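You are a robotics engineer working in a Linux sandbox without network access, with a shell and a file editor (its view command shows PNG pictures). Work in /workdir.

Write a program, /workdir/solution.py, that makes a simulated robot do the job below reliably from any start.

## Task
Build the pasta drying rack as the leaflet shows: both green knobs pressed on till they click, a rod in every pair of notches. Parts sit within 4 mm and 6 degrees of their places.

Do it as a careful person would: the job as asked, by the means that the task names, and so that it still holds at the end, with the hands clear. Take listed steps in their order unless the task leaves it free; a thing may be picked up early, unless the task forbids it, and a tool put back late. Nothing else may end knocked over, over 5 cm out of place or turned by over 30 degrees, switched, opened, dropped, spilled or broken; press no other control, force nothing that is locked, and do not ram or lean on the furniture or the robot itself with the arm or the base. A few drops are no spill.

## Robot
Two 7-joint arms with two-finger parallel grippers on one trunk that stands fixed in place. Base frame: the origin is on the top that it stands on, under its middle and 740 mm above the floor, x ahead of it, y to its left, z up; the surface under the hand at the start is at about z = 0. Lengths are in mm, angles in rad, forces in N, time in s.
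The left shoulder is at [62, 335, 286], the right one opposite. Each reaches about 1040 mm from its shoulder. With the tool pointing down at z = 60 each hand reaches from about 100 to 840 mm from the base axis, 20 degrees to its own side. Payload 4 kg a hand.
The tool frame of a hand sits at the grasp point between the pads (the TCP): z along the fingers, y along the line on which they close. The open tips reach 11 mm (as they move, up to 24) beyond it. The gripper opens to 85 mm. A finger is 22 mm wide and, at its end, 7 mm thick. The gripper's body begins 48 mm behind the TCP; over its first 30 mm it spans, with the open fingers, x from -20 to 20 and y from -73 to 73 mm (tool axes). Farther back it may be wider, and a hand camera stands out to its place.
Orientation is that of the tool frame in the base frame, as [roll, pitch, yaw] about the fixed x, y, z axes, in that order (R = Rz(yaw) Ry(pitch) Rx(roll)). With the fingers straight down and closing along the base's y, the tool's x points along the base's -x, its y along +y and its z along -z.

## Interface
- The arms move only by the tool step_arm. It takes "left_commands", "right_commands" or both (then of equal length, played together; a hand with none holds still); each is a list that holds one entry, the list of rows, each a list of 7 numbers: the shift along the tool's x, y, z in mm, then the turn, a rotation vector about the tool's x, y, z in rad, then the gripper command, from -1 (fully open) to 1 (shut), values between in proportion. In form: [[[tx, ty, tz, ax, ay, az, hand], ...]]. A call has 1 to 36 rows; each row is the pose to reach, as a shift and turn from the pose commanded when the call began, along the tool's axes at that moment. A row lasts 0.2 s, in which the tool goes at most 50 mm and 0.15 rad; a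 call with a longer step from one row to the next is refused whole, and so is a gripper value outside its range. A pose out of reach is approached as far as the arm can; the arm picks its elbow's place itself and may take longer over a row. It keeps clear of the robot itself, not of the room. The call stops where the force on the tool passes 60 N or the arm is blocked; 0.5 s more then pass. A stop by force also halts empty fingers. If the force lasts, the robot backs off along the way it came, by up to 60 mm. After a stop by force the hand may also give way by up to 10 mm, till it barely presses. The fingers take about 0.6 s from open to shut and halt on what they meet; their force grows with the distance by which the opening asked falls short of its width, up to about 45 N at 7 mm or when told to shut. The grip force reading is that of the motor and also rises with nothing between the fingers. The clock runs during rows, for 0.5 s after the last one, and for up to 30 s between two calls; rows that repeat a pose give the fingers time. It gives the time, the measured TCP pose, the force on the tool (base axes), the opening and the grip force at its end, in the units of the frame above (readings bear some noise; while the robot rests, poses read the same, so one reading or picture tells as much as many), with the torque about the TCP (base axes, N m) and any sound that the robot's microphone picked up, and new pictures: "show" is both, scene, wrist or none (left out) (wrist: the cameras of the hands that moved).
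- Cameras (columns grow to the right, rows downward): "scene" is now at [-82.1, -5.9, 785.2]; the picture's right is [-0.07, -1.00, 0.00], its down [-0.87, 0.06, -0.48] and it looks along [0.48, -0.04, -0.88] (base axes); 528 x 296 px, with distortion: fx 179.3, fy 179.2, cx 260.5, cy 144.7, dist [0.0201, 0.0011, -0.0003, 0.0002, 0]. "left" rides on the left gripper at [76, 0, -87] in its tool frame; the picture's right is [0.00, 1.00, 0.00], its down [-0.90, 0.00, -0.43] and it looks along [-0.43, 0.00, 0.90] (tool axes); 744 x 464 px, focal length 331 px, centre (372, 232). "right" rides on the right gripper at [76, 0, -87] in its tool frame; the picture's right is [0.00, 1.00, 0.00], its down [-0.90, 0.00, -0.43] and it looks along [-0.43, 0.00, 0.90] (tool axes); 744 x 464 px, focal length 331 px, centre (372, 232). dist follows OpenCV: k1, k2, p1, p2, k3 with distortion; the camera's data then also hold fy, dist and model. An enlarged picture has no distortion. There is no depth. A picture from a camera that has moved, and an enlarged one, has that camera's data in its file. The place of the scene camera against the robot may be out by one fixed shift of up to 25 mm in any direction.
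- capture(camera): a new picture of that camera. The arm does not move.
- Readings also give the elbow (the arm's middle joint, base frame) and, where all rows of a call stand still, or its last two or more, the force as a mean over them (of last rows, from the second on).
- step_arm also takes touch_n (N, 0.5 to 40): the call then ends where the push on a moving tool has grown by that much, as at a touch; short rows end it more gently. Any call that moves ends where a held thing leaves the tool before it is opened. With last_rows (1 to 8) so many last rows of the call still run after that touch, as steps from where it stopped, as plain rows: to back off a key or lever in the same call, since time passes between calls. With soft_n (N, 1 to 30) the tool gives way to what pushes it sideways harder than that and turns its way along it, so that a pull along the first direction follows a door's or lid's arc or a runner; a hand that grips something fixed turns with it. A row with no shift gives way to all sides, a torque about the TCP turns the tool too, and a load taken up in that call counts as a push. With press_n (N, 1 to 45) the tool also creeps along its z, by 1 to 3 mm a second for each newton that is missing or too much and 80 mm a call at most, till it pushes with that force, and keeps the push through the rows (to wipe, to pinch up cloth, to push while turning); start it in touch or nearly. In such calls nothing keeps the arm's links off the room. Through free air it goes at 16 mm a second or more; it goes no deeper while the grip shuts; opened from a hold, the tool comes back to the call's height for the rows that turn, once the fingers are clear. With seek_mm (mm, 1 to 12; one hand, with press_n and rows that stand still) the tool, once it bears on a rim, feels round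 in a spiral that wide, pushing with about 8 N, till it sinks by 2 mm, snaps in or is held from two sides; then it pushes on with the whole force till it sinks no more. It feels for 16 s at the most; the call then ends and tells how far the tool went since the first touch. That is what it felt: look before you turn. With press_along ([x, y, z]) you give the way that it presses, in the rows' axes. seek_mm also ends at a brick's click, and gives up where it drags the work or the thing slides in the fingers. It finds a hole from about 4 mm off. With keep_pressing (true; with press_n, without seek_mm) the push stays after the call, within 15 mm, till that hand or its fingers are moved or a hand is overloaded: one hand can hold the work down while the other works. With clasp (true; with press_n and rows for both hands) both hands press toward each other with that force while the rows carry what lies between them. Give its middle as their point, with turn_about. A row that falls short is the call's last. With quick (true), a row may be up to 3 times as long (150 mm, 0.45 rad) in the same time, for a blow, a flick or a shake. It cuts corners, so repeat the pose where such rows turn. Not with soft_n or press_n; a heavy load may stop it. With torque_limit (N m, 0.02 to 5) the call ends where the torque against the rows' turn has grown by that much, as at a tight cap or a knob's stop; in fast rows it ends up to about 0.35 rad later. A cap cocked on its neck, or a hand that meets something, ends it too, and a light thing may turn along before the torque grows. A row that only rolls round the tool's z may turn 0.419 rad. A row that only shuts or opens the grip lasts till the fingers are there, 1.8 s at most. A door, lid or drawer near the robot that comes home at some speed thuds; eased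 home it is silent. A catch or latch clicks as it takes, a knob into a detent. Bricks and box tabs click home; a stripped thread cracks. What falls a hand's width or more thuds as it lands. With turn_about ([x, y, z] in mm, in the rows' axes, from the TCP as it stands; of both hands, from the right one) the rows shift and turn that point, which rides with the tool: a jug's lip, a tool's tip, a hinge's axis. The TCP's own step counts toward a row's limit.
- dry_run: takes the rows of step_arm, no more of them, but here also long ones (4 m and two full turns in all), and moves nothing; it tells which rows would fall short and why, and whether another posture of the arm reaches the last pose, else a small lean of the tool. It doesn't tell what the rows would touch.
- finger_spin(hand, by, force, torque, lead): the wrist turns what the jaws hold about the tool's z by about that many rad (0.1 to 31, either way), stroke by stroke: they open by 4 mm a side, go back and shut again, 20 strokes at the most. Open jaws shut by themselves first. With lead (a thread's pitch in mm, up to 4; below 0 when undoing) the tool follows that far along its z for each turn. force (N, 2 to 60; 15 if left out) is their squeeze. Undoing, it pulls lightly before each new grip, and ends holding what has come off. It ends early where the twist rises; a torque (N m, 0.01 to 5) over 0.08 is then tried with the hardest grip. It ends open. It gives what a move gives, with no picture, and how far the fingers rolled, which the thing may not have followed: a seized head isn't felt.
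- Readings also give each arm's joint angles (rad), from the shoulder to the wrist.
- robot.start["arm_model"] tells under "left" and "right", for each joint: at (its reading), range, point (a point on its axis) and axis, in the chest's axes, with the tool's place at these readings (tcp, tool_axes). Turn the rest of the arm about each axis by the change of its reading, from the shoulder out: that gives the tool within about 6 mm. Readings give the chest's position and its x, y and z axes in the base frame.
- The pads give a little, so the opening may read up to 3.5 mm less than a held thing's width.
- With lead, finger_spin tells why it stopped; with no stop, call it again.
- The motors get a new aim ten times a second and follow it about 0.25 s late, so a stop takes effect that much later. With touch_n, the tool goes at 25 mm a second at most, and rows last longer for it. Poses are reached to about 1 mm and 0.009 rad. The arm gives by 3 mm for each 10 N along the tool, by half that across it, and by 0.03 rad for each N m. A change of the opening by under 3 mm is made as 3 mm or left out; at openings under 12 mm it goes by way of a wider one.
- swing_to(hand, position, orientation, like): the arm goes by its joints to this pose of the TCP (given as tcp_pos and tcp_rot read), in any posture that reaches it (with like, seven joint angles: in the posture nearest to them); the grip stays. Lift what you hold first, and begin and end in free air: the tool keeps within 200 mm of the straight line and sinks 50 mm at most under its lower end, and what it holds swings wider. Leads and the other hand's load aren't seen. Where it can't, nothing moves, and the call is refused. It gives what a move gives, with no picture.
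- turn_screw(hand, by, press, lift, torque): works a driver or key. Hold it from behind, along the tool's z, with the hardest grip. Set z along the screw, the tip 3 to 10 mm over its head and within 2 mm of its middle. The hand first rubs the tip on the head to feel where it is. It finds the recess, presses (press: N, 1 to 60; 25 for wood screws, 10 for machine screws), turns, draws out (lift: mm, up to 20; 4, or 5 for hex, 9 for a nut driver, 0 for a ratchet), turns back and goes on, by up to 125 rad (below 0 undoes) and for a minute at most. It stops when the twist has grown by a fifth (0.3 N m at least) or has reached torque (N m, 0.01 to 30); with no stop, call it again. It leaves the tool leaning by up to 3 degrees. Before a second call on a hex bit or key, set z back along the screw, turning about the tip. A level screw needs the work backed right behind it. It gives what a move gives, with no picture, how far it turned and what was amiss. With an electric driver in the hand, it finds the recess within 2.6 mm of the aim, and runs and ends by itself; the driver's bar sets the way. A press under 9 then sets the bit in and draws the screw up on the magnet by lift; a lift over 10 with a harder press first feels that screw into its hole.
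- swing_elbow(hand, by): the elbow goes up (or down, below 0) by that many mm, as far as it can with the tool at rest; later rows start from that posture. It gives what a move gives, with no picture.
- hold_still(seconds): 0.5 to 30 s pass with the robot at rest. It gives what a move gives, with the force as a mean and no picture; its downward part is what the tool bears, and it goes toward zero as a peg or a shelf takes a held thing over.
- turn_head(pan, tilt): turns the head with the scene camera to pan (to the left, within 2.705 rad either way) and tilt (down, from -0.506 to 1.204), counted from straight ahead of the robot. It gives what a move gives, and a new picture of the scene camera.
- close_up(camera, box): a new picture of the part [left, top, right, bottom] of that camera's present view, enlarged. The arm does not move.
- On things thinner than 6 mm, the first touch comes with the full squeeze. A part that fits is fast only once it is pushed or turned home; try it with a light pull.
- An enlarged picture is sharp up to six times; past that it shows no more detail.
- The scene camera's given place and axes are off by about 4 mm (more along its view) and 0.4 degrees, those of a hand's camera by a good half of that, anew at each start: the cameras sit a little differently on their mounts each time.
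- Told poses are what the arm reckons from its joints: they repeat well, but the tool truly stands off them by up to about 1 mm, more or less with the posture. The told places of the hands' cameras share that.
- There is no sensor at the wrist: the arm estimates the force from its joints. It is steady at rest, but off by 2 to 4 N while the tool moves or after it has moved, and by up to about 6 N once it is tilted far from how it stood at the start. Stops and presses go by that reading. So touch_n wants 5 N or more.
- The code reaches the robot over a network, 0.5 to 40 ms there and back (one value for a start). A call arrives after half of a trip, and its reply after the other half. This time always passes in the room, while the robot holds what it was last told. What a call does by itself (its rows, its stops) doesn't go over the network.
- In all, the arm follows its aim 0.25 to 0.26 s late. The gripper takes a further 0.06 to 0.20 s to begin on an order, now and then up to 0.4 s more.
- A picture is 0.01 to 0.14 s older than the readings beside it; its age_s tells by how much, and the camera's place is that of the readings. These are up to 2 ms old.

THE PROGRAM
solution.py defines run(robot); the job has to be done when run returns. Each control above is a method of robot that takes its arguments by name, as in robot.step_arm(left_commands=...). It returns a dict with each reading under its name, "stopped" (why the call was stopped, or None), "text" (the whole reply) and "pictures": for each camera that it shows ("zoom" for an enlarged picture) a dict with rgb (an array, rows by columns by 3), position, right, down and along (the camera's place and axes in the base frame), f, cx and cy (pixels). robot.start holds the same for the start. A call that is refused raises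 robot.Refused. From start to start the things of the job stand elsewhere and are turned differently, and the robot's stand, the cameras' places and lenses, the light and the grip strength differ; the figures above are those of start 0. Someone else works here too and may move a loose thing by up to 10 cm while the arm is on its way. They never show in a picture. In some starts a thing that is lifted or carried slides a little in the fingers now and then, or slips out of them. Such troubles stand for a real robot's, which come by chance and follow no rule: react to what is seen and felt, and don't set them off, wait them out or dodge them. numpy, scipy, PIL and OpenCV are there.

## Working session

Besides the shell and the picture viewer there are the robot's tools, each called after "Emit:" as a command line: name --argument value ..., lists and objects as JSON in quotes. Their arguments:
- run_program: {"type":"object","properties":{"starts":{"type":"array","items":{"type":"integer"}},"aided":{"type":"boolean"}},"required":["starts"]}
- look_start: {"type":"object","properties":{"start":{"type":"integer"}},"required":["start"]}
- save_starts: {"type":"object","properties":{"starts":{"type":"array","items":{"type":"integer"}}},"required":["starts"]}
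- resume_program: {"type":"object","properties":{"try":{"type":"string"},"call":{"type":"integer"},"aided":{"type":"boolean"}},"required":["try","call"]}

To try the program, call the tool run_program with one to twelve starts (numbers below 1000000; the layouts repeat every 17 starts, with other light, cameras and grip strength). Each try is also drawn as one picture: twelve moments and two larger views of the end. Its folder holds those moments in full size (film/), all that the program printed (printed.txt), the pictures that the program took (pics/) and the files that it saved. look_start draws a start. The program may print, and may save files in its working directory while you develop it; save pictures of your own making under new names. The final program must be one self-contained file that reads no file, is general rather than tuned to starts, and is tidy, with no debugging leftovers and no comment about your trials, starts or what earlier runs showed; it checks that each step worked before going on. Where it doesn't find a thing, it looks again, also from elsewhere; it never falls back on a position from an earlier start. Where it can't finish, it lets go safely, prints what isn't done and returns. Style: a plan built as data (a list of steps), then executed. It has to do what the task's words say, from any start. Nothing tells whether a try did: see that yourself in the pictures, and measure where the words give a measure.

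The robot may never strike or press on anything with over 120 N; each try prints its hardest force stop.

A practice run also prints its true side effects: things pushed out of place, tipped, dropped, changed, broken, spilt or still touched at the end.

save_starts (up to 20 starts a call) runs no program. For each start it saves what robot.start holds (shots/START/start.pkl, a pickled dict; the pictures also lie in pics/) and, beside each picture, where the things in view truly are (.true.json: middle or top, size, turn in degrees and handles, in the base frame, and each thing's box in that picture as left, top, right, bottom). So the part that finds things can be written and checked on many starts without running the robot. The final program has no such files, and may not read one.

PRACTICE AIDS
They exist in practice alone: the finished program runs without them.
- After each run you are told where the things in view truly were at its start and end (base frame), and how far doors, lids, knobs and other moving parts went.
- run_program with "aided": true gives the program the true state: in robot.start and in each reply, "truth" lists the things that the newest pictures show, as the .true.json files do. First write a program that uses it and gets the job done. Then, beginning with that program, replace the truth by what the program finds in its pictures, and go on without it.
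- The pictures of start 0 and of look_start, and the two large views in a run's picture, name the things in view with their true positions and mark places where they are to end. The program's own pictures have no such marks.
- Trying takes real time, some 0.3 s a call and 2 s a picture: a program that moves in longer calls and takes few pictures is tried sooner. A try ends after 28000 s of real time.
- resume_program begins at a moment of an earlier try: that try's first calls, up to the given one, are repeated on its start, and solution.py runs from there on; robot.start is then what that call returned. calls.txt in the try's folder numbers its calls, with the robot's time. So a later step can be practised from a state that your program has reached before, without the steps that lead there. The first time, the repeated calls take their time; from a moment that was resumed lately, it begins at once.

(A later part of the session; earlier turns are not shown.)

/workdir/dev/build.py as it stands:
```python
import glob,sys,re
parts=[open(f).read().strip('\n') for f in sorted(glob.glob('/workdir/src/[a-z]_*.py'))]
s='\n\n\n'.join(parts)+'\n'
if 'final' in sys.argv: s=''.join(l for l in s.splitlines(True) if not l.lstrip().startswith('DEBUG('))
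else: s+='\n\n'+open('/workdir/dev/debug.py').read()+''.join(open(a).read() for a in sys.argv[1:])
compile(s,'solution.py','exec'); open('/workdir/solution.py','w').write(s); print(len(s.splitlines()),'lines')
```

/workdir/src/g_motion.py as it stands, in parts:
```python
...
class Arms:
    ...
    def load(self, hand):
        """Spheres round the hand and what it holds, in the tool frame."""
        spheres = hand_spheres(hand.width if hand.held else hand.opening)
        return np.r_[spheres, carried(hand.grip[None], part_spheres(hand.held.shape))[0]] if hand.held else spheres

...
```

```bash
cd /workdir && python3 - <<'E'
import cv2,numpy as np,json
d='runs/031_start122/pics/'
import os
fs=[f for f in sorted(os.listdir(d),key=lambda f:int(f.split('_')[0])) if f.endswith('.png') and 366<=int(f.split('_')[0])<=393]
print(fs)
for f in fs: print(f,json.load(open(d+f[:-4]+'.json'))['position'])
ims=[cv2.resize(cv2.imread(d+f),(496,309)) for f in fs][:9]; ims+=[ims[0]*0]*(-len(ims)%3)
cv2.imwrite('/tmp/m.png',np.vstack([np.hstack(ims[i:i+3]) for i in range(0,len(ims),3)]))
E
```

```text
['367_right.png', '368_zoom.png', '371_right.png', '372_zoom.png', '378_right.png', '379_zoom.png', '390_left.png', '393_left.png']
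367_right.png [243.0, 235.8, 222.2]
368_zoom.png [243.0, 235.8, 222.2]
371_right.png [259.1, 188.8, 212.1]
372_zoom.png [259.1, 188.8, 212.1]
378_right.png [258.5, 187.7, 116.3]
379_zoom.png [258.5, 187.7, 116.3]
390_left.png [406.7, 54.1, 568.1]
393_left.png [315.9, -12.7, 568.7]
```

View /tmp/m.png

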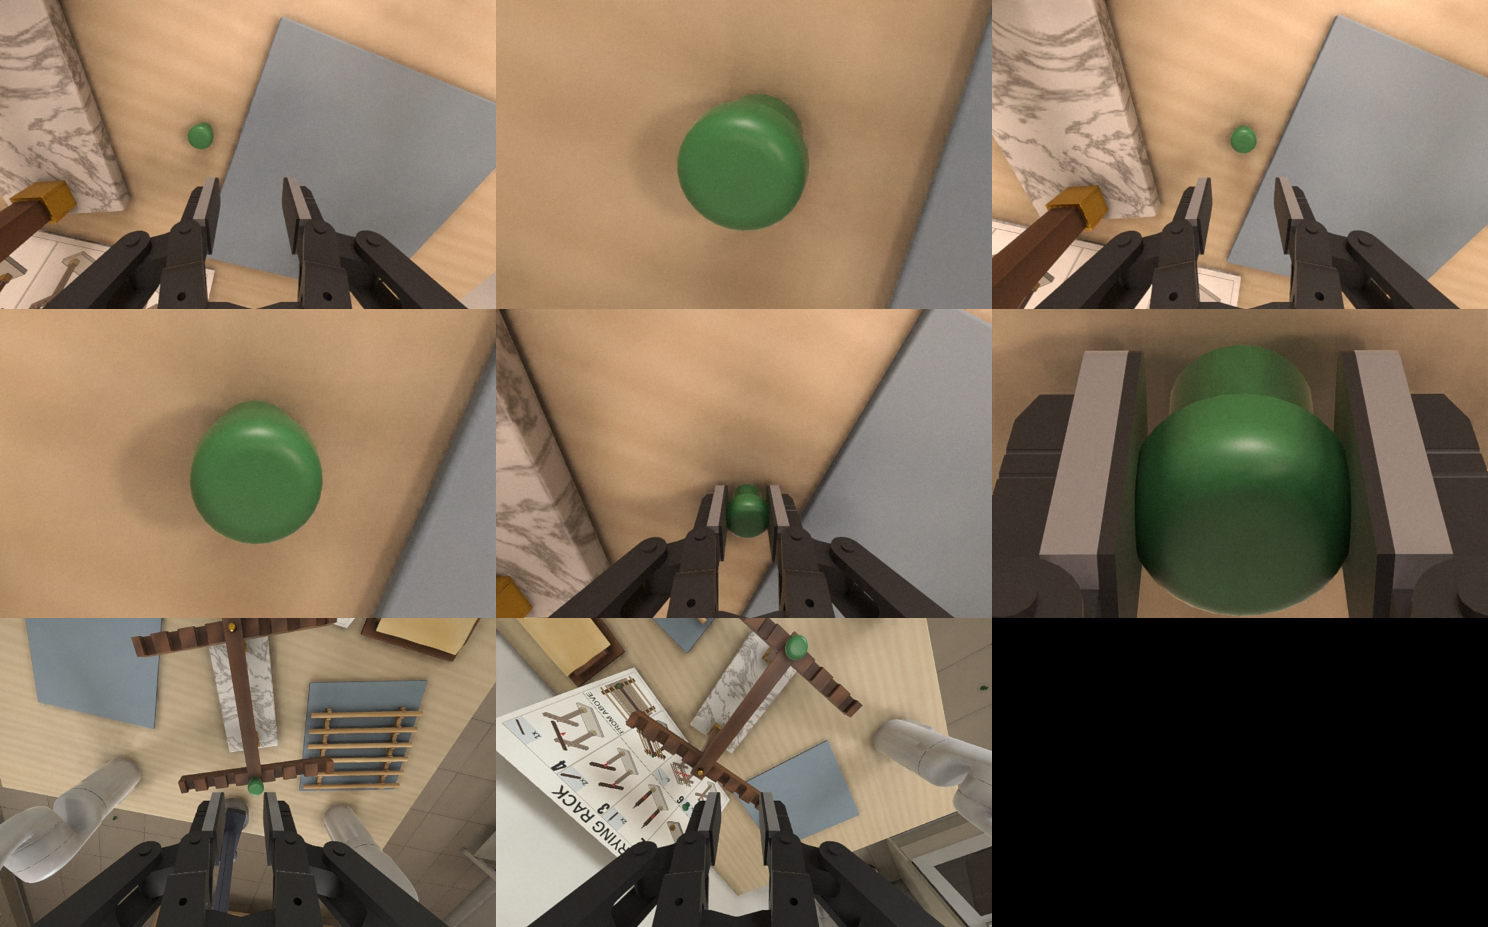

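```bash
cd /workdir && for d in runs/019_* runs/020_* runs/023_* runs/025_*; do python3 - "$d" <<'E'
import sys,re
d=sys.argv[1]
try: L=open(d+'/log.txt').read().splitlines()
except: sys.exit()
last=open(d+'/printed.txt').read().strip().splitlines()[-1:] 
step=None
for i,l in enumerate(L):
    if 'STEP' in l: step=l.split('STEP')[1].split('cpu')[0].strip()
    if 'TROUBLE' in l and ('slipped' in l or 'stopped' in l):
        rep=[x for x in L[max(0,i-4):i] if 'reply' in x]
        print(d[5:],step,re.sub(r'\s+',' ',l)[:110],'|',re.sub(r'\s+',' ',rep[-1])[:75] if rep else '', '|', last[0][:22] if last else '')
E
done
```

```text
019_start25 post 1 [ 164.9] TROUBLE Trouble('a move was stopped') ['carry_out:1899', 'insert:1823', 'sight:1799', 'travel:1245'] | [ 164.9] reply left [407.3 154.9 276.8] rpy[ 179.1 0.8 -127.9] w 0.0 F [-0. | The rack is built.
019_start28 tie bar [ 431.5] TROUBLE Trouble('a move was stopped') ['carry_out:1899', 'insert:1823', 'sight:1799', 'travel:1245'] | [ 431.5] reply right [349. 266.8 71.4] rpy[-179.7 -0.2 88.1] w 0.0 F [-2.2  | cut off
020_start29 knob 1 [ 379.6] TROUBLE Trouble('the part has slipped out') ['carry_out:1939', 'insert:1863', 'sight:1839', 'travel:1 | [ 379.6] reply left [305.4 226.1 306.1] rpy[-166.7 -0.9 24.4] w 0.0 F [ 1.9 | The rack is built.
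020_start34 post 1 [ 162.8] TROUBLE Trouble('the part has slipped out') ['carry_out:1939', 'insert:1863', 'sight:1839', 'travel:1 | [ 162.8] reply left [432.1 -12.1 287.1] rpy[ 179.4 -2.2 -146.5] w 0.0 F [-0 | cut off
020_start43 arm 2 [ 411.1] TROUBLE Trouble('the part has slipped out') ['carry_out:1939', 'insert:1863', 'sight:1839', 'travel:1 | [ 411.1] reply right [282.1 255.3 213.9] rpy[178.2 1.4 93.5] w 0.0 F [2.5 0 | The rack is built.
023_start74 rod 6 [ 708.8] TROUBLE Trouble('the part has slipped out') ['carry_out:2124', 'insert:2044', 'sight:2020', 'travel:1 | [ 708.8] reply left [436.3 -80.4 336.2] rpy[ 178.7 0.6 -129.4] w 0.0 F [-0. | The rack is built.
023_start78 tie bar [ 455.6] TROUBLE Trouble('the part has slipped out') ['carry_out:2124', 'insert:2044', 'sight:2020', 'travel:1 | [ 455.6] reply right [378.2 175.4 214. ] rpy[179.8 -0.1 110.4] w 0.0 F [-0. | cut off
023_start78 tie bar [ 639.8] TROUBLE Trouble('the part has slipped out') ['carry_out:2122', 'set_down:2085', 'travel:1376'] | [ 639.8] reply right [460.9 82.6 267.4] rpy[170.7 -41.5 51. ] w 0.0 F [-1.2 | cut off
023_start78 rod 3 [1293.0] TROUBLE Trouble('the part has slipped out') ['carry_out:2113', 'put_away:2100', 'set_down:2090'] |  | cut off
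025_start81 arm 1 [ 396.3] TROUBLE Trouble('the part has slipped out') ['carry_out:2152', 'insert:2072', 'sight:2048', 'travel:1 | [ 396.3] reply right [285.8 -9.7 333.2] rpy[179.9 0.3 109.2] w 0.0 F [-2.3  | The rack is built.
025_start81 arm 2 [ 582.9] TROUBLE Trouble('the part has slipped out') ['carry_out:2150', 'set_down:2113', 'travel:1393'] | [ 582.9] reply right [227.3 140.9 121.5] rpy[-171.9 16.5 86.7] w 0.0 F [0.3 | The rack is built.
```

```bash
cd /workdir && for d in runs/019_* runs/020_* runs/023_* runs/025_*; do echo "$(basename $d) $(tail -1 $d/printed.txt | cut -c1-100)"; done | grep -v "is built"; cat src/d_vision.py
```

```text
019_start19 TypeError: 'int' object is not subscriptable
019_start26 TypeError: 'int' object is not subscriptable
019_start27 IndexError: list index out of range
019_start28 cut off
020_start34 cut off
023_start78 cut off
# ----------------------------------------------------------------------------
# Pictures, colours and the fitting of shapes to pictures
# ----------------------------------------------------------------------------

CAMERA_MOUNT = pose((76, 0, -87), np.array([[0, -0.902, -0.4317], [1, 0, 0], [0, -0.4317, 0.902]]))
SPACING = 4.0


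def ramp(values, low, high):
    return np.clip((values - low) / (high - low), 0, 1)


def tints(rgb):
    """Redness, yellowness and brightness, on a log scale."""
    log = np.log(np.asarray(rgb, np.float32) + 4)
    return np.stack([log[..., 0] - log[..., 1], log[..., 1] - log[..., 2], log.mean(axis=-1)], axis=-1)


def table_tint(rgb):
    """The tint of the bare table top, which is the commonest bright, yellowish colour in view."""
    values = tints(cv2.GaussianBlur(rgb[:300], (0, 0), 1.5)[::3, ::3]).reshape(-1, 3)
    values = values[values[:, 2] > np.percentile(values[:, 2], 40)]
    centre = np.array([0.16, 0.27, np.median(values[:, 2])])
    for radius in (0.16, 0.12, 0.09, 0.07):
        near = np.linalg.norm(values[:, :2] - centre[:2], axis=1) < radius
        if near.sum() > 50:
            centre = np.median(values[near], axis=0)
    return centre


def likeness(colour, tint):
    """How much tints, taken relative to the table's, look like a material (0 to 1)."""
    red, yellow, light = np.moveaxis(tint, -1, 0)
    if colour == "walnut":
        return ramp(red - 0.6 * np.maximum(yellow, 0), 0.0, 0.09) * ramp(-light, 0.15, 0.4) * ramp(-yellow, -0.35, -0.2)
    if colour == "green":
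        return ramp(-red, 0.24, 0.4) * ramp(yellow, -0.2, -0.05)
    if colour == "brass":
        return ramp(yellow - np.maximum(red, 0), 0.22, 0.42) * ramp(red, -0.25, -0.12)
    if colour == "marble":
        return ramp(-yellow, 0.05, 0.12) * ramp(light, -0.3, -0.05)
    if colour == "beech":
        return ramp(yellow + red, 0.05, 0.17) * ramp(yellow - 0.7 * red, -0.02, 0.05) * ramp(-yellow, -0.6, -0.45)
    return ramp(-np.hypot(red, yellow), -0.14, -0.08) * ramp(light, -0.6, -0.4)


@dataclass(eq=False)
class Camera:
    """A hand camera: the table's tint in its pictures, and how it sits off its told pose."""
    table: np.ndarray
    correction: np.ndarray = field(default_factory=lambda: np.eye(4))


class View:
    """A picture of a hand camera, with the camera's and the tool's pose in the base frame."""

    def __init__(self, picture, width, source):
        axes = np.array([picture["right"], picture["down"], picture["along"]], float).T
        self.told = pose(picture["position"], Rotation.from_matrix(axes).as_matrix())
        self.tool = self.told @ inverse(CAMERA_MOUNT)
        self.source = source
        self.focal = float(picture["f"])
        self.coarseness = np.sqrt(self.focal / 331)
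        self.centre = np.array([picture["cx"], picture["cy"]], float) - 0.5
        self.image = cv2.GaussianBlur(np.asarray(picture["rgb"], np.float32), (0, 0), 0.7)
        self.size = np.array(self.image.shape[1::-1])
        self.gripper = gripper_shape(width)
        DEBUG('view', self, width)
        self.load = []
        self.table = np.r_[source.table[:2], table_brightness(picture["rgb"], source.table)]

    @property
    def camera(self):
        return self.told @ self.source.correction

    def project(self, points):
        return project(self, apply(inverse(self.camera), points))

    def depth(self, points):
        return apply(inverse(self.camera), points)[..., 2]

    def inside(self, pixels, margin=3):
        return ((pixels >= margin) & (pixels <= self.size - 1 - margin)).all(axis=-1)

    def sample(self, pixels):
        grid = np.asarray(pixels, np.float32)
        return cv2.remap(self.image, grid[..., 0], grid[..., 1], cv2.INTER_LINEAR, borderMode=cv2.BORDER_REPLICATE)

    def like(self, colour, rgb=None):
        return likeness(colour, tints(self.image if rgb is None else rgb) - self.table)

    def sees(self, points, others=()):
        """Whether the points are in the picture and hidden neither by the fingers nor by other things."""
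        seen = self.inside(self.project(points)) & (self.depth(points) > 20)
        for shape, place, grow in [(self.gripper, self.tool, 1.2)] + [(o.shape, o.pose, 0.3) for o in [*self.load, *others]]:
            if seen.any():
                back = inverse(place)
                seen[seen] = ~shape.blocks(apply(back, points[seen]), apply(back, self.camera[:3, 3]), grow)
        return seen

    def unhidden(self, things=()):
        """A mask of the picture that leaves out the fingers and the things."""
        mask = np.ones(self.image.shape[:2], np.uint8)
        for shape, place in [(self.gripper, self.tool)] + [(thing.shape, thing.pose) for thing in [*self.load, *things]]:
            for corners in (apply(place, hull) for hull in shape.hulls):
                if self.depth(corners).min() > 5:
                    cv2.fillConvexPoly(mask, cv2.convexHull(np.int32(self.project(corners))), 0)
        return cv2.erode(mask, np.ones((5, 5), np.uint8))


def project(view, local):
    return view.centre + view.focal * local[..., :2] / np.maximum(local[..., 2:], 1.0)


@dataclass
class Trace:
    """Points on the visible edges of one material in one view, and the picture's edges near each."""
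    view: View
    colour: str
    points: np.ndarray
    pixels: np.ndarray
    normals: np.ndarray
    outline: np.ndarray
    scale: np.ndarray
    offsets: np.ndarray = None
    strengths: np.ndarray = None


def trace(view, shape, place, others=()):
    """Where the shape's edges should appear, a Trace for each material. On an outline the normals point outward."""
    to_camera = inverse(view.camera) @ place
    back = inverse(to_camera)
    tracks = []
    for part in shape.parts:
        edges = [part.edges]
        for vertices in part.rounds:
            hull = cv2.convexHull(np.float32(project(view, apply(to_camera, vertices))), returnPoints=False)[:, 0]
            edges.append(np.stack([vertices[hull], vertices[np.roll(hull, -1)]], axis=1))
        edges = np.concatenate(edges)
        counts = np.maximum(np.linalg.norm(edges[:, 1] - edges[:, 0], axis=1) / 0.4, 1).astype(int)
        which = np.repeat(np.arange(len(edges)), counts)
        step = ((edges[:, 1] - edges[:, 0]) / counts[:, None])[which]
        points = edges[which, 0] + step * (np.arange(len(which)) - (np.cumsum(counts) - counts)[which] + 0.5)[:, None]
        local = apply(to_camera, points)
        pixels = project(view, local)
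        along = project(view, apply(to_camera, points + step)) - pixels
        run = np.cumsum(np.minimum(np.linalg.norm(along, axis=1), 50)) // (SPACING * view.coarseness)
        keep = np.flatnonzero((np.diff(run, prepend=0) > 0) & view.inside(pixels) & (local[:, 2] > 20))
        keep = keep[~shape.blocks(points[keep], back[:3, 3], -0.15)]
        keep = keep[view.sees(apply(place, points[keep]), others)]
        if len(keep) < 3:
            continue
        pixels, scale = pixels[keep], view.focal / local[keep, 2]
        normals = unit(along[keep] @ [[0, 1], [-1, 0]])
        covered = []
        for side in (-1, 1):
            probe = pixels + side * normals * np.maximum(1.0, 0.4 * scale)[:, None]
            rays = np.c_[(probe - view.centre) / view.focal, np.ones(len(probe))] * 3000
            covered.append(part.blocks(apply(back, rays), back[:3, 3]))
        normals[covered[1] & ~covered[0]] *= -1
        outline = covered[0] != covered[1]
        shown = outline | (which[keep] < len(part.edges))
        if shown.any():
            tracks.append(Trace(view, part.colour, *(a[shown] for a in (points[keep], pixels, normals, outline, scale))))
    return tracks


def match(track, reach):
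    """Notes the strongest edges of the picture within reach (mm) across each traced point."""
    view = track.view
    span = np.clip(reach * track.scale, 2.5, 50.0)[:, None]
    offsets = np.arange(-np.ceil(span.max()) - 2, np.ceil(span.max()) + 2.1, 0.5)
    grid = track.pixels[:, None] + offsets[None, :, None] * track.normals[:, None]
    sideways = (track.normals @ [[0, 1], [-1, 0]])[:, None] * view.coarseness
    profile = sum(view.sample(grid + k * sideways) for k in (-1.2, 0, 1.2)) / 3
    slope = np.linalg.norm(profile[:, 5:-3] - profile[:, 3:-5], axis=2)
    contrast = slope / (np.linalg.norm(profile[:, 4:-4], axis=2) + 40)
    like = view.like(track.colour, profile)
    border = np.maximum(like[:, :-8] - like[:, 8:], -0.3)
    offsets = offsets[4:-4]
    before, after = np.roll(slope, 1, axis=1), np.roll(slope, -1, axis=1)
    peak = (slope >= before) & (slope > after) & (np.abs(offsets) < span) & view.inside(grid[:, 4:-4], 1)
    strength = peak * ramp(contrast, 0.012, 0.06) * (1 + np.minimum(contrast, 0.3)) * np.where(
        track.outline[:, None], 0.3 + 0.7 * border, 0.35)
    fine = np.clip(0.5 * (before - after) / np.minimum(before - 2 * slope + after, -1e-6), -1, 1)
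    best = np.argsort(-strength, axis=1)[:, :5]
    track.offsets = np.take_along_axis(offsets + 0.5 * fine, best, axis=1)
    track.strengths = np.take_along_axis(strength, best, axis=1)
    return track


def settle(tracks, frames_of, values, sigma, reach, starts=1):
    """The values (prior: zero, within sigma) that best lay the tracks on the pictures' edges.

    frames_of(values) gives each track's camera-from-shape pose. The search is begun at so many
    starts, spread over the reach, so that it isn't caught by a neighbouring parallel edge.
    """
    def across(guess):
        return np.concatenate([((project(t.view, apply(frame, t.points)) - t.pixels) * t.normals).sum(axis=1)
                               for t, frame in zip(tracks, frames_of(guess))])

    jac = np.stack([(across(values + step) - across(values - step)) / 0.002 for step in np.diag(sigma * 0.001)], axis=1)
    offsets, strengths, scale = (np.concatenate([getattr(t, name) for t in tracks]).astype(np.float32)
                                 for name in ("offsets", "strengths", "scale"))
    offsets -= across(values)[:, None]
    noise = np.concatenate([np.full(len(t.points), 0.45 * t.view.coarseness) for t in tracks])
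    share = np.concatenate([np.full(len(t.points), (1 + len(t.points) / 30) ** -0.5) for t in tracks])
    outer = (jac[:, :, None] * jac[:, None]).reshape(len(jac), -1)
    eye, here = np.eye(len(values)), values / sigma
    modes = np.linalg.eigh(jac.T @ jac)[1]
    extent = np.minimum(1.0, 0.6 * reach / np.percentile(np.abs(jac @ modes) / scale[:, None] + 1e-9, 98, axis=0))
    changes = (np.random.default_rng(0).normal(size=(starts, len(values))) * extent) @ modes.T
    changes[0] = 0
    for factor in (0.45, 0.3, 0.2, 0.13, 0.08, 0.05, 0.05):
        width = np.maximum(factor * reach * scale, 1.3 * noise).astype(np.float32)
        miss = offsets - (changes @ jac.T).astype(np.float32)[..., None]
        pull = strengths / (1 + (miss / width[:, None]) ** 2) ** 2
        nearest = pull.argmax(axis=2)
        pull = pull.max(axis=2) * share
        weight = pull / noise**2
        normal = (weight @ outer).reshape(-1, *eye.shape) + eye
        wanted = offsets[np.arange(len(offsets)), nearest]
        changes = np.linalg.solve(normal, ((weight * wanted) @ jac - here)[..., None])[..., 0]
    best = np.argmax(pull.sum(axis=1) - 0.5 * ((here + changes) ** 2).sum(axis=1))
    return values + changes[best] * sigma


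def search_rounds(reach):
    """The reach (mm) and the number of starts of each round of a fit."""
    rounds = []
    while reach > 1.6:
        rounds.append((reach, 60))
        reach /= 2.2
    return rounds + [(1.5, 12), (0.8, 1)]


@dataclass
class Fit:
    """A fitted pose. found, missed: mm of its edges that the pictures show and lack. length: of its outline alone.
    support: the share of the outline that is found. fill: how much the colour inside is the part's own.
    """
    pose: np.ndarray
    found: float = 0.0
    missed: float = 0.0
    length: float = 0.0
    support: float = 0.0
    fill: float = 0.0

    @property
    def evidence(self):
        return self.found - 0.8 * self.missed

    @property
    def good(self):
        return self.length > 20 and self.support + 0.3 * self.fill > 0.84

    def is_off_colour(self, least):
        """Whether the fill is under the least. A long outline that is all but complete makes up for that."""
        return self.fill < least and not (self.length > 100 and self.support > 0.93)


def fit(shape, start, views, sigma, reach, others=(), frame=None):
    """Fits the shape's pose to the views. sigma: how far it may shift and turn in the frame (default: at its middle)."""
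    if frame is None:
        frame = start @ shift(*np.mean(shape.bounds, axis=0))
    values, sigma, inner = np.zeros(6), np.asarray(sigma, float), inverse(frame) @ start

    def placed(guess):
        return frame @ pose(guess[:3], guess[3:]) @ inner

    for width, starts in search_rounds(reach):
        tracks = [match(t, width) for view in views for t in trace(view, shape, placed(values), others)]
        if not tracks:
            return Fit(start)
        backs = [inverse(t.view.camera) for t in tracks]
        values = settle(tracks, lambda guess: np.array(backs) @ placed(guess), values, sigma, width, starts)
    return judge(shape, placed(values), views, others)


def judge(shape, place, views, others=()):
    """How well the views bear out that the shape is at this place."""
    columns = []
    for track in [match(t, 0.8) for view in views for t in trace(view, shape, place, others)]:
        near = np.abs(track.offsets) < np.maximum(1.1, 0.6 * track.scale)[:, None]
        inward = track.pixels - track.normals * np.maximum(2.0, 1.2 * track.scale)[:, None]
        columns.append(np.c_[(near & (track.strengths > 0.08)).any(axis=1), track.outline,
                             SPACING * track.view.coarseness / track.scale,
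                             track.view.like(track.colour, track.view.sample(inward[None]))[0]])
    if not columns or not np.concatenate(columns)[:, 1].any():
        return Fit(place)
    hits, outline, lengths, fills = np.concatenate(columns).T
    outline = outline > 0
    return Fit(place, lengths @ hits, lengths @ (1 - hits), lengths[outline].sum(), hits[outline].mean(), fills[outline].mean())


def table_brightness(rgb, table):
    """The table's brightness in this picture, whose exposure is its own."""
    values = tints(cv2.GaussianBlur(rgb, (0, 0), 1.5)[::4, ::4]).reshape(-1, 3)
    bare = (np.linalg.norm(values[:, :2] - table[:2], axis=1) < 0.07) & (values[:, 2] > table[2] - 0.6)
    return float(np.median(values[bare, 2])) if bare.mean() > 0.03 else table[2]


def exposure_step(view, zoomed, box):
    """How much brighter an enlarged picture is than the part of the view that it shows."""
    left, top, right, bottom = np.round(box).astype(int)
    return float(tints(zoomed.image[::4, ::4])[..., 2].mean() - tints(view.image[top:bottom, left:right])[..., 2].mean())


def calibrate(cameras, views, base, others):
    """Corrects the cameras' poses, and the base's, so that all views agree on the base."""
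    sigma = np.r_[5, 5, 0.3, 0.001, 0.001, 0.03, np.tile([2, 2, 2.5, 0.004, 0.004, 0.004], len(cameras))]
    level = shift(*base.pose[:2, 3]) @ spin(Z, yaw_of(base.pose))
    values = np.r_[np.zeros(6), np.ravel([[*c.correction[:3, 3], *turn_of(c.correction)] for c in cameras])]

    def poses(guess):
        change, *corrections = (pose(six[:3], six[3:]) for six in guess.reshape(-1, 6))
        return level @ change, dict(zip(cameras, corrections))

    def frames_of(guess):
        place, corrections = poses(guess)
        return [inverse(t.view.told @ corrections[t.view.source]) @ place for t in tracks]

    places = [fit(base.shape, level, [view], [5, 5, 3, 0.003, 0.003, 0.02], 9, others).pose for view in views]
    for reach, width in ((1.2, 12), (1.2, 4), (1.5, 1.5), (0.8, 0.8)):
        tracks = [match(t, reach) for view, place in zip(views, places) for t in trace(view, base.shape, place, others)]
        values = settle(tracks, frames_of, values, sigma, width)
        base.pose, corrections = poses(values)
        places = places if width > 4 else [base.pose] * len(views)
        for camera in cameras:
            camera.correction = corrections[camera]
```

```bash
cd /workdir && for s in 112 113 118 119; do echo $s; awk '$3!="" && $4=="hold_still"{ if(p=="hold_still") printf "%s@%s ", $1,$2 } {p=$4}' runs/031_start$s/calls.txt; echo; done; cat src/e_search.py
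```

```text
112
590@828.9 653@950.3 861@1301.7 
113
254@378.5 638@909.2 811@1206.5 
118
364@597.9 870@1307.6 
119
180@288.8 660@939.3 
# ----------------------------------------------------------------------------
# Finding things anywhere on the table
# ----------------------------------------------------------------------------

CELL = 2.5
TABLE_AREA = np.array([(-80.0, -780.0), (660.0, 780.0)])
QUARTER = np.pi / 2
RACK_TOP = SLAB_TOP + SHOULDER + ARM_HEIGHT
LOW_FLOORS = {"base": [0], "post": [5], "arm": [5], "bar": [5], "knob": [4], "rod": [20, 4]}
HIGH_FLOORS = {"post": [24], "arm": [24, RACK_TOP], "bar": [24, RACK_TOP], "knob": [24, RACK_TOP + 6], "rod": [34, RACK_TOP - 5]}


@dataclass(eq=False)
class Rest:
    """One way for a thing to lie, how likely it is, and the turns about the vertical that its footprint leaves open."""
    kind: str
    turn: np.ndarray
    odds: float = 1.0
    headings: tuple = (0.0,)

    def placed(self, x, y, floor, heading):
        """The thing's pose with its middle over the point and its lowest point on the floor."""
        shape = SHAPES[self.kind]
        middle = apply(self.turn, np.mean(shape.parts[0].bounds, axis=0))
        bottom = apply(self.turn, np.concatenate(shape.hulls))[:, 2].min()
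        return shift(x, y, floor) @ spin(Z, heading) @ shift(-middle[0], -middle[1], -bottom) @ self.turn

    @property
    def size(self):
        return np.ptp(apply(self.turn, np.concatenate(SHAPES[self.kind].parts[0].hulls)), axis=0)


BOTH_WAYS = (0.0, np.pi)
RESTS = [Rest("base", np.eye(4)),
         Rest("post", np.eye(4), 1.0, (0.0, 0.52, 1.05)),
         Rest("post", spin(Y, QUARTER), 0.75, BOTH_WAYS),
         Rest("arm", np.eye(4)),
         Rest("arm", spin(X, QUARTER), 0.75, BOTH_WAYS),
         Rest("arm", spin(X, np.pi), 0.75),
         Rest("arm", spin(Y, QUARTER), 0.5, tuple(np.arange(12) * np.pi / 6)),
         Rest("bar", np.eye(4)),
         Rest("bar", spin(X, QUARTER), 0.6),
         Rest("knob", np.eye(4)),
         Rest("knob", spin(Y, KNOB_TILT), 0.9, tuple(np.arange(10) * np.pi / 5)),
         Rest("knob", spin(X, np.pi), 0.8),
         Rest("rod", np.eye(4))]


class Overview:
    """Pictures of an area, laid together as if seen from straight above.

    The known things are left out, all but the base, on which a part may lie.
    """

    def __init__(self, views, known=(), area=TABLE_AREA):
        self.views, self.known, self.origin = views, known, area[0]
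        self.size = tuple(((area[1] - area[0]) / CELL).astype(int))
        self.open = [view.unhidden([thing for thing in known if thing.kind != "base"]) for view in views]
        self.votes = {}

    def slice(self, colour, height):
        """From -1 to 1 for each cell: whether the pictures show this colour where it would be at this height."""
        if colour not in self.votes:
            self.votes[colour] = [np.dstack([(2 * view.like(colour) - 1) * mask, mask]).astype(np.float32)
                                  for view, mask in zip(self.views, self.open)]
        total = 0
        for view, votes in zip(self.views, self.votes[colour]):
            plane = inverse(view.camera)[:3] @ np.array([[CELL, 0, self.origin[0]], [0, CELL, self.origin[1]], [0, 0, height], [0, 0, 1]])
            lens = np.array([[view.focal, 0, view.centre[0]], [0, view.focal, view.centre[1]], [0, 0, 1]])
            total = total + cv2.warpPerspective(votes, lens @ plane, self.size, flags=cv2.INTER_LINEAR | cv2.WARP_INVERSE_MAP)
        return total[..., 0] / (total[..., 1] + 0.3)

    def patches(self, colour, heights, length, width, count):
        """The likeliest places (x, y, heading) of patches of this colour and size that stand out from their surroundings."""
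        votes = np.mean([self.slice(colour, height) for height in heights], axis=0)
        reach = int(np.hypot(length, width) / 2 / CELL) + 7
        dy, dx = np.mgrid[-reach:reach + 1, -reach:reach + 1] * CELL
        headings = np.arange(0, np.pi, 0.05 if length > 2 * width else 4)
        scores = []
        for heading in headings:
            along, across = dx * np.cos(heading) + dy * np.sin(heading), dy * np.cos(heading) - dx * np.sin(heading)
            outside = np.maximum(np.abs(along) - length / 2, np.abs(across) - width / 2)
            inner, ring = ramp(-outside, 0, CELL), (outside > 4) & (outside < 12)
            kernel = inner / inner.sum() - 0.5 * ring / ring.sum()
            scores.append(cv2.filter2D(votes, -1, kernel.astype(np.float32), borderType=cv2.BORDER_CONSTANT))
        best, heading = np.max(scores, axis=0), headings[np.argmax(scores, axis=0)]
        found = []
        while len(found) < count and best.max() > 0.25:
            row, column = np.unravel_index(best.argmax(), best.shape)
            found.append((*(self.origin + CELL * np.array([column, row])), heading[row, column]))
            blank = ((float(column), float(row)), (1.3 * length / CELL, (width + 22) / CELL), float(np.degrees(heading[row, column])))
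            cv2.fillConvexPoly(best, cv2.boxPoints(blank).astype(np.int32), 0)
        return found

    def sticks(self, colour, length, count):
        """The likeliest middles and directions of sticks of this colour and length that lean or hang."""
        corner, cell = np.r_[self.origin, 0], np.array([CELL, CELL, 8])
        volume = np.dstack([self.slice(colour, height).T for height in np.arange(40) * cell[2]])
        solid = corner + cell * np.argwhere(volume > 0.5)
        solid = solid[solid[:, 2] > 35]
        if not len(solid):
            return []
        ends = solid[np.random.default_rng(0).integers(len(solid), size=(2, 100000))]
        ends = ends[:, np.abs(np.linalg.norm(ends[1] - ends[0], axis=1) / length - 0.65) < 0.3]
        middles, axes = ends.mean(axis=0), unit(ends[1] - ends[0])
        lines = middles[:, None] + axes[:, None] * np.linspace(-0.45, 0.45, 15)[:, None] * length

        def votes(points):
            return map_coordinates(volume, np.moveaxis((points - corner) / cell, -1, 0), order=1, cval=-1).mean(axis=1)

        aside = 22 * unit(np.cross(axes, Z))[:, None]
        scores = votes(lines) - 0.25 * (votes(lines + aside) + votes(lines - aside))
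        found = []
        while len(found) < count and scores.max(initial=0) > 0.5:
            best = scores.argmax()
            found.append((middles[best], axes[best]))
            scores[np.linalg.norm(np.cross(middles - middles[best], axes[best]), axis=1) < 20] = 0
        return found


def best_views(views, shape, place, others=(), count=4):
    """The views that show most of the shape."""
    worth = [sum(len(t.points) for t in trace(view, shape, place, others)) for view in views]
    return [views[k] for k in np.argsort(worth)[::-1][:count] if worth[k] > 10]


def same_thing(a, b):
    """Whether two things of one material take up much the same room."""
    if a.shape.parts[0].colour != b.shape.parts[0].colour:
        return False
    near = cdist(*(apply(thing.pose, part_spheres(thing.shape)[:, :3]) * [1, 1, 0.5] for thing in (a, b))) < 17
    return max(near.any(axis=0).mean(), near.any(axis=1).mean()) > 0.5


def strongest(fits):
    return max(fits, key=lambda result: result.evidence)


def fit_sliding(thing, views, sigma, reach, others=(), frame=None, span=0):
    """Fits a thing and, if it is long, tries it up to span along its length too: little but its ends shows such a move."""
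    result = fit(thing.shape, thing.pose, views, sigma, reach, others, frame)
    if not thing.is_long or not span:
        return result
    axis = Thing(thing.kind, result.pose).axis
    slid = strongest(judge(thing.shape, shift(*axis * distance) @ result.pose, views, others)
                     for distance in np.arange(-span, span + 1, 6) if distance)
    slid = fit(thing.shape, slid.pose, views, sigma, 5, others, frame)
    return strongest([result, slid]) if slid.missed < result.missed - 5 else result


def fit_resting(thing, views, others, span=0):
    """Fits a thing that stands or lies on something, keeping it level but for the slope of a long one."""
    frame = shift(*thing.middle) @ spin(Z, thing.heading)
    sigma = [6, 6, 2.5, 0.002, 0.03, 0.08] if thing.is_lying else [6, 6, 2.5, 0.002, 0.002, 0.3]
    return fit_sliding(thing, views, sigma, 9, others, frame, span)


def fit_leaning(thing, views, others, reach):
    """Fits a long thing that may be tilted and rolled, as where it leans on something."""
    return fit_sliding(thing, views, [6, 6, 6, 0.05, 0.06, 0.06], reach, others, frame_along(thing.middle, thing.axis), 48)


def is_notched(rod, views, others):
    """Whether what looks like a rod is light and dark by turns, as are the strips that the rods lie on."""
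    points, steps = apply(rod.pose, np.outer(np.linspace(-120, 120, 61), X)), [0.0]
    for view in views:
        seen = view.sees(points, others)
        steps += list(np.diff(tints(view.sample(view.project(points)[None]))[0, seen, 2]))
    return np.median(np.abs(steps)) > 0.04


@dataclass
class Sighting:
    """A fit of a kind of thing, and how likely it is to lie like that."""
    kind: str
    odds: float
    fit: Fit


def resting(overview, wanted, floors, odds=1.0):
    """Sightings of each wanted kind, in each way it can lie, wherever there is a patch of its colour and size."""
    for rest in (rest for rest in RESTS if rest.kind in wanted):
        shape, (length, width, height) = SHAPES[rest.kind], rest.size
        for floor in floors[rest.kind]:
            heights = floor + height * np.array([0.25, 0.5, 0.75] if height > 50 else [0.6])
            for x, y, heading in overview.patches(shape.parts[0].colour, heights, length, width, wanted[rest.kind] + 3):
                starts = [Thing(rest.kind, rest.placed(x, y, floor, heading + turn)) for turn in rest.headings]
                views = best_views(overview.views, shape, starts[0].pose, overview.known)
                for start in starts if views else ():
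                    yield Sighting(rest.kind, odds * rest.odds, fit_resting(start, views, overview.known))


def leaning(overview, wanted, odds):
    """Sightings of each long kind that is wanted, wherever there is a slanting stick of its colour and length."""
    for kind in wanted:
        shape, rests = SHAPES[kind], [rest for rest in RESTS if rest.kind == kind and rest.size[0] > 100]
        for middle, axis in overview.sticks(shape.parts[0].colour, rests[0].size[0], wanted[kind] + 1) if rests else ():
            for rest, turn in ((rest, turn) for rest in rests for turn in rest.headings):
                start = Thing(kind, frame_along(middle, axis) @ rest.placed(0, 0, -rest.size[2] / 2, turn))
                views = best_views(overview.views, shape, start.pose, overview.known)
                yield Sighting(kind, odds * rest.odds, fit_leaning(start, views, overview.known, 9))


def likeliest(sightings, wanted, overview, doubted, least):
    """The things, so many of each kind at most, with the best support over the least. Each doubt of a place counts against it."""
    merit = {}
    for sighting in sorted(sightings, key=lambda sighting: -sighting.odds * sighting.fit.evidence):
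        thing, result = Thing(sighting.kind, sighting.fit.pose), sighting.fit
        if result.support < least or result.is_off_colour(0.3) or any(same_thing(thing, other) for other in [*overview.known, *merit]):
            continue
        if thing.kind != "rod" or not is_notched(thing, overview.views, overview.known):
            merit[thing] = result.support + 0.5 * sighting.odds - 0.3 * sum(same_thing(thing, other) for other in doubted)
            DEBUG('sight', thing, result, merit[thing])
    ranked = sorted(merit, key=merit.get, reverse=True)
    return [thing for kind, count in wanted.items() for thing in [t for t in ranked if t.kind == kind][:count]]


def find_leaflet(views):
    """The leaflet, which leans back from a long white strip on the table; None if it isn't seen."""
    shape, fits = SHAPES["leaflet"], [Fit(None)]
    for x, y, heading in Overview(views).patches("marble", [3], 420, 14, 4):
        away = heading + (np.pi if x * np.sin(heading) - y * np.cos(heading) > 0 else 0)
        foot = shift(x, y) @ spin(Z, away) @ shift(y=-6)
        fits.append(fit(shape, foot @ spin(X, np.pi / 3), views, [15, 8, 1, 0.02, 0.002, 0.04], 14, frame=foot))
    best = strongest(fits)
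    DEBUG('fit', 'leaflet', best)
    return Thing("leaflet", best.pose) if best.support > 0.4 else None


def first_base(cameras, views):
    """The base, with the cameras calibrated on it; None if it isn't seen."""
    before = [camera.correction for camera in cameras]
    for sighting in sorted(resting(Overview(views), {"base": 1}, LOW_FLOORS), key=lambda sighting: -sighting.fit.evidence)[:2]:
        base = Thing("base", sighting.fit.pose)
        calibrate(cameras, views, base, ())
        verdict = judge(base.shape, base.pose, views)
        DEBUG('fit', 'base', verdict)
        if verdict.support > 0.6:
            return base
        for camera, correction in zip(cameras, before):
            camera.correction = correction
    return None
```

View /workdir/runs/031_start113/film.png

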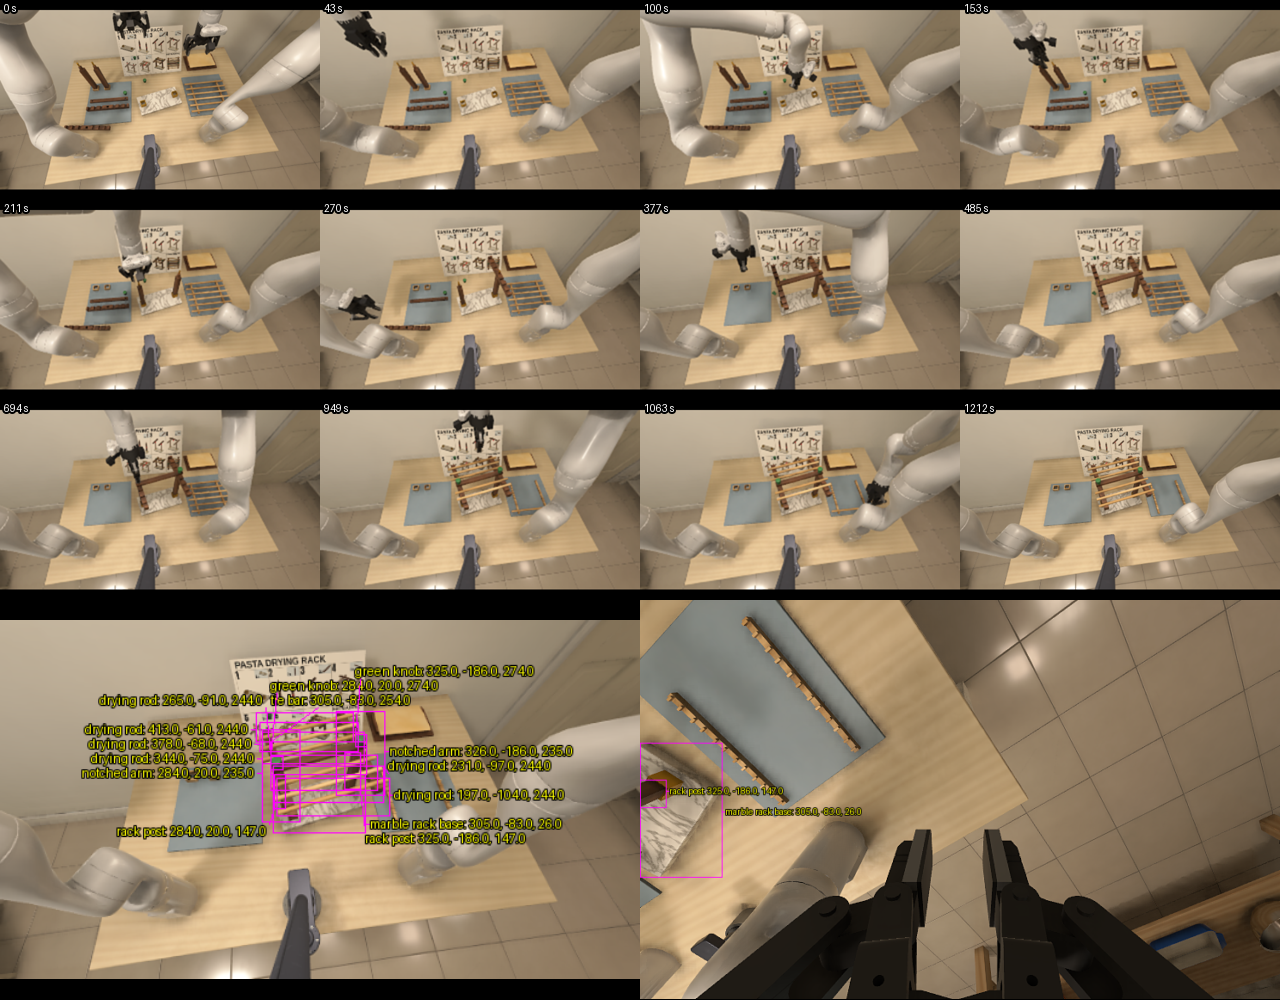

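View /workdir/runs/031_start118/film.png

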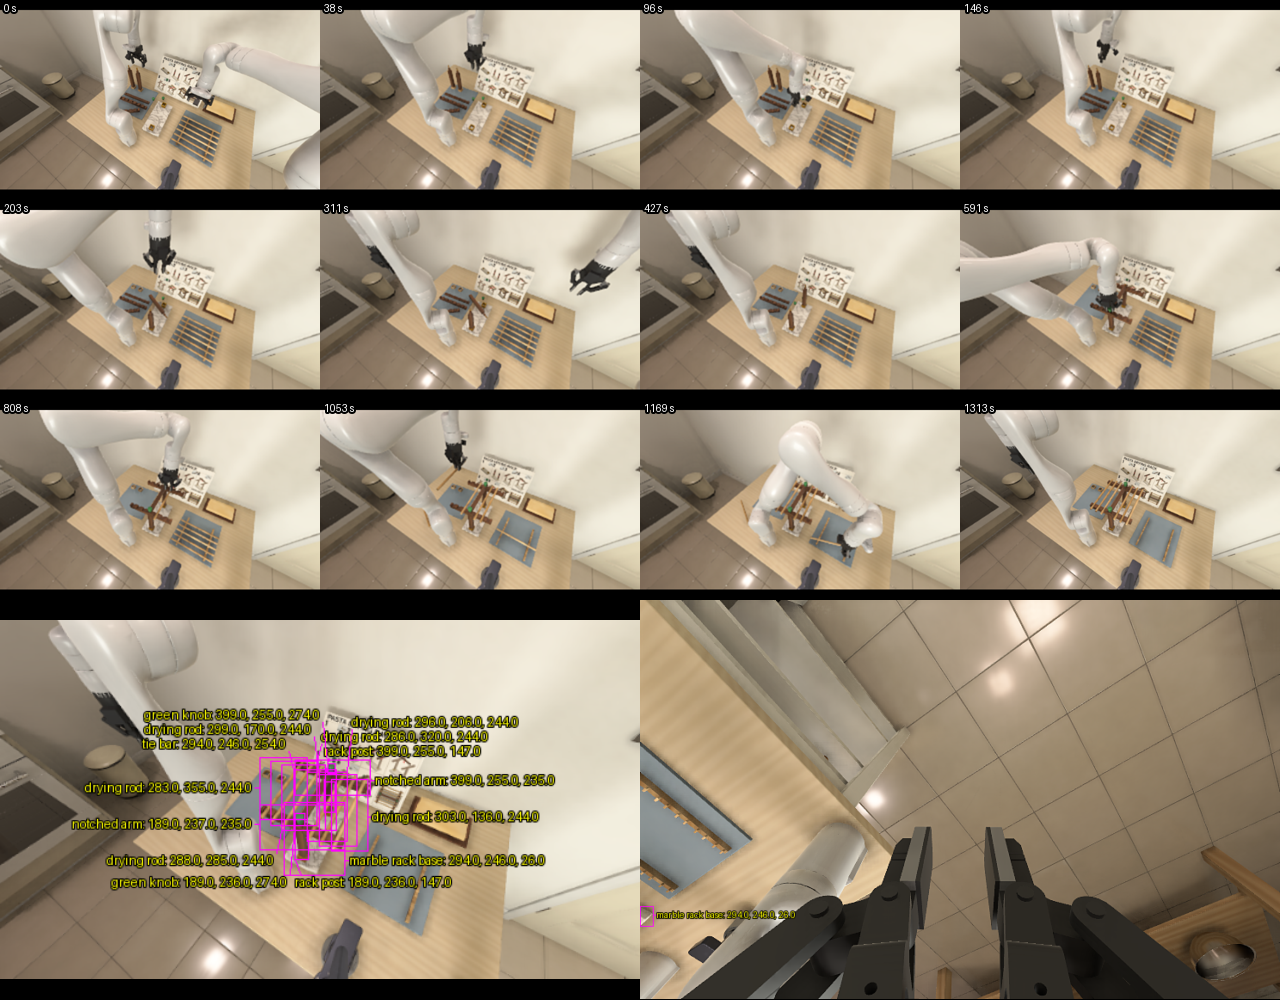

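```bash
cd /workdir && python3 dev/build.py dev/drops.py
```

```text
2436 lines
```

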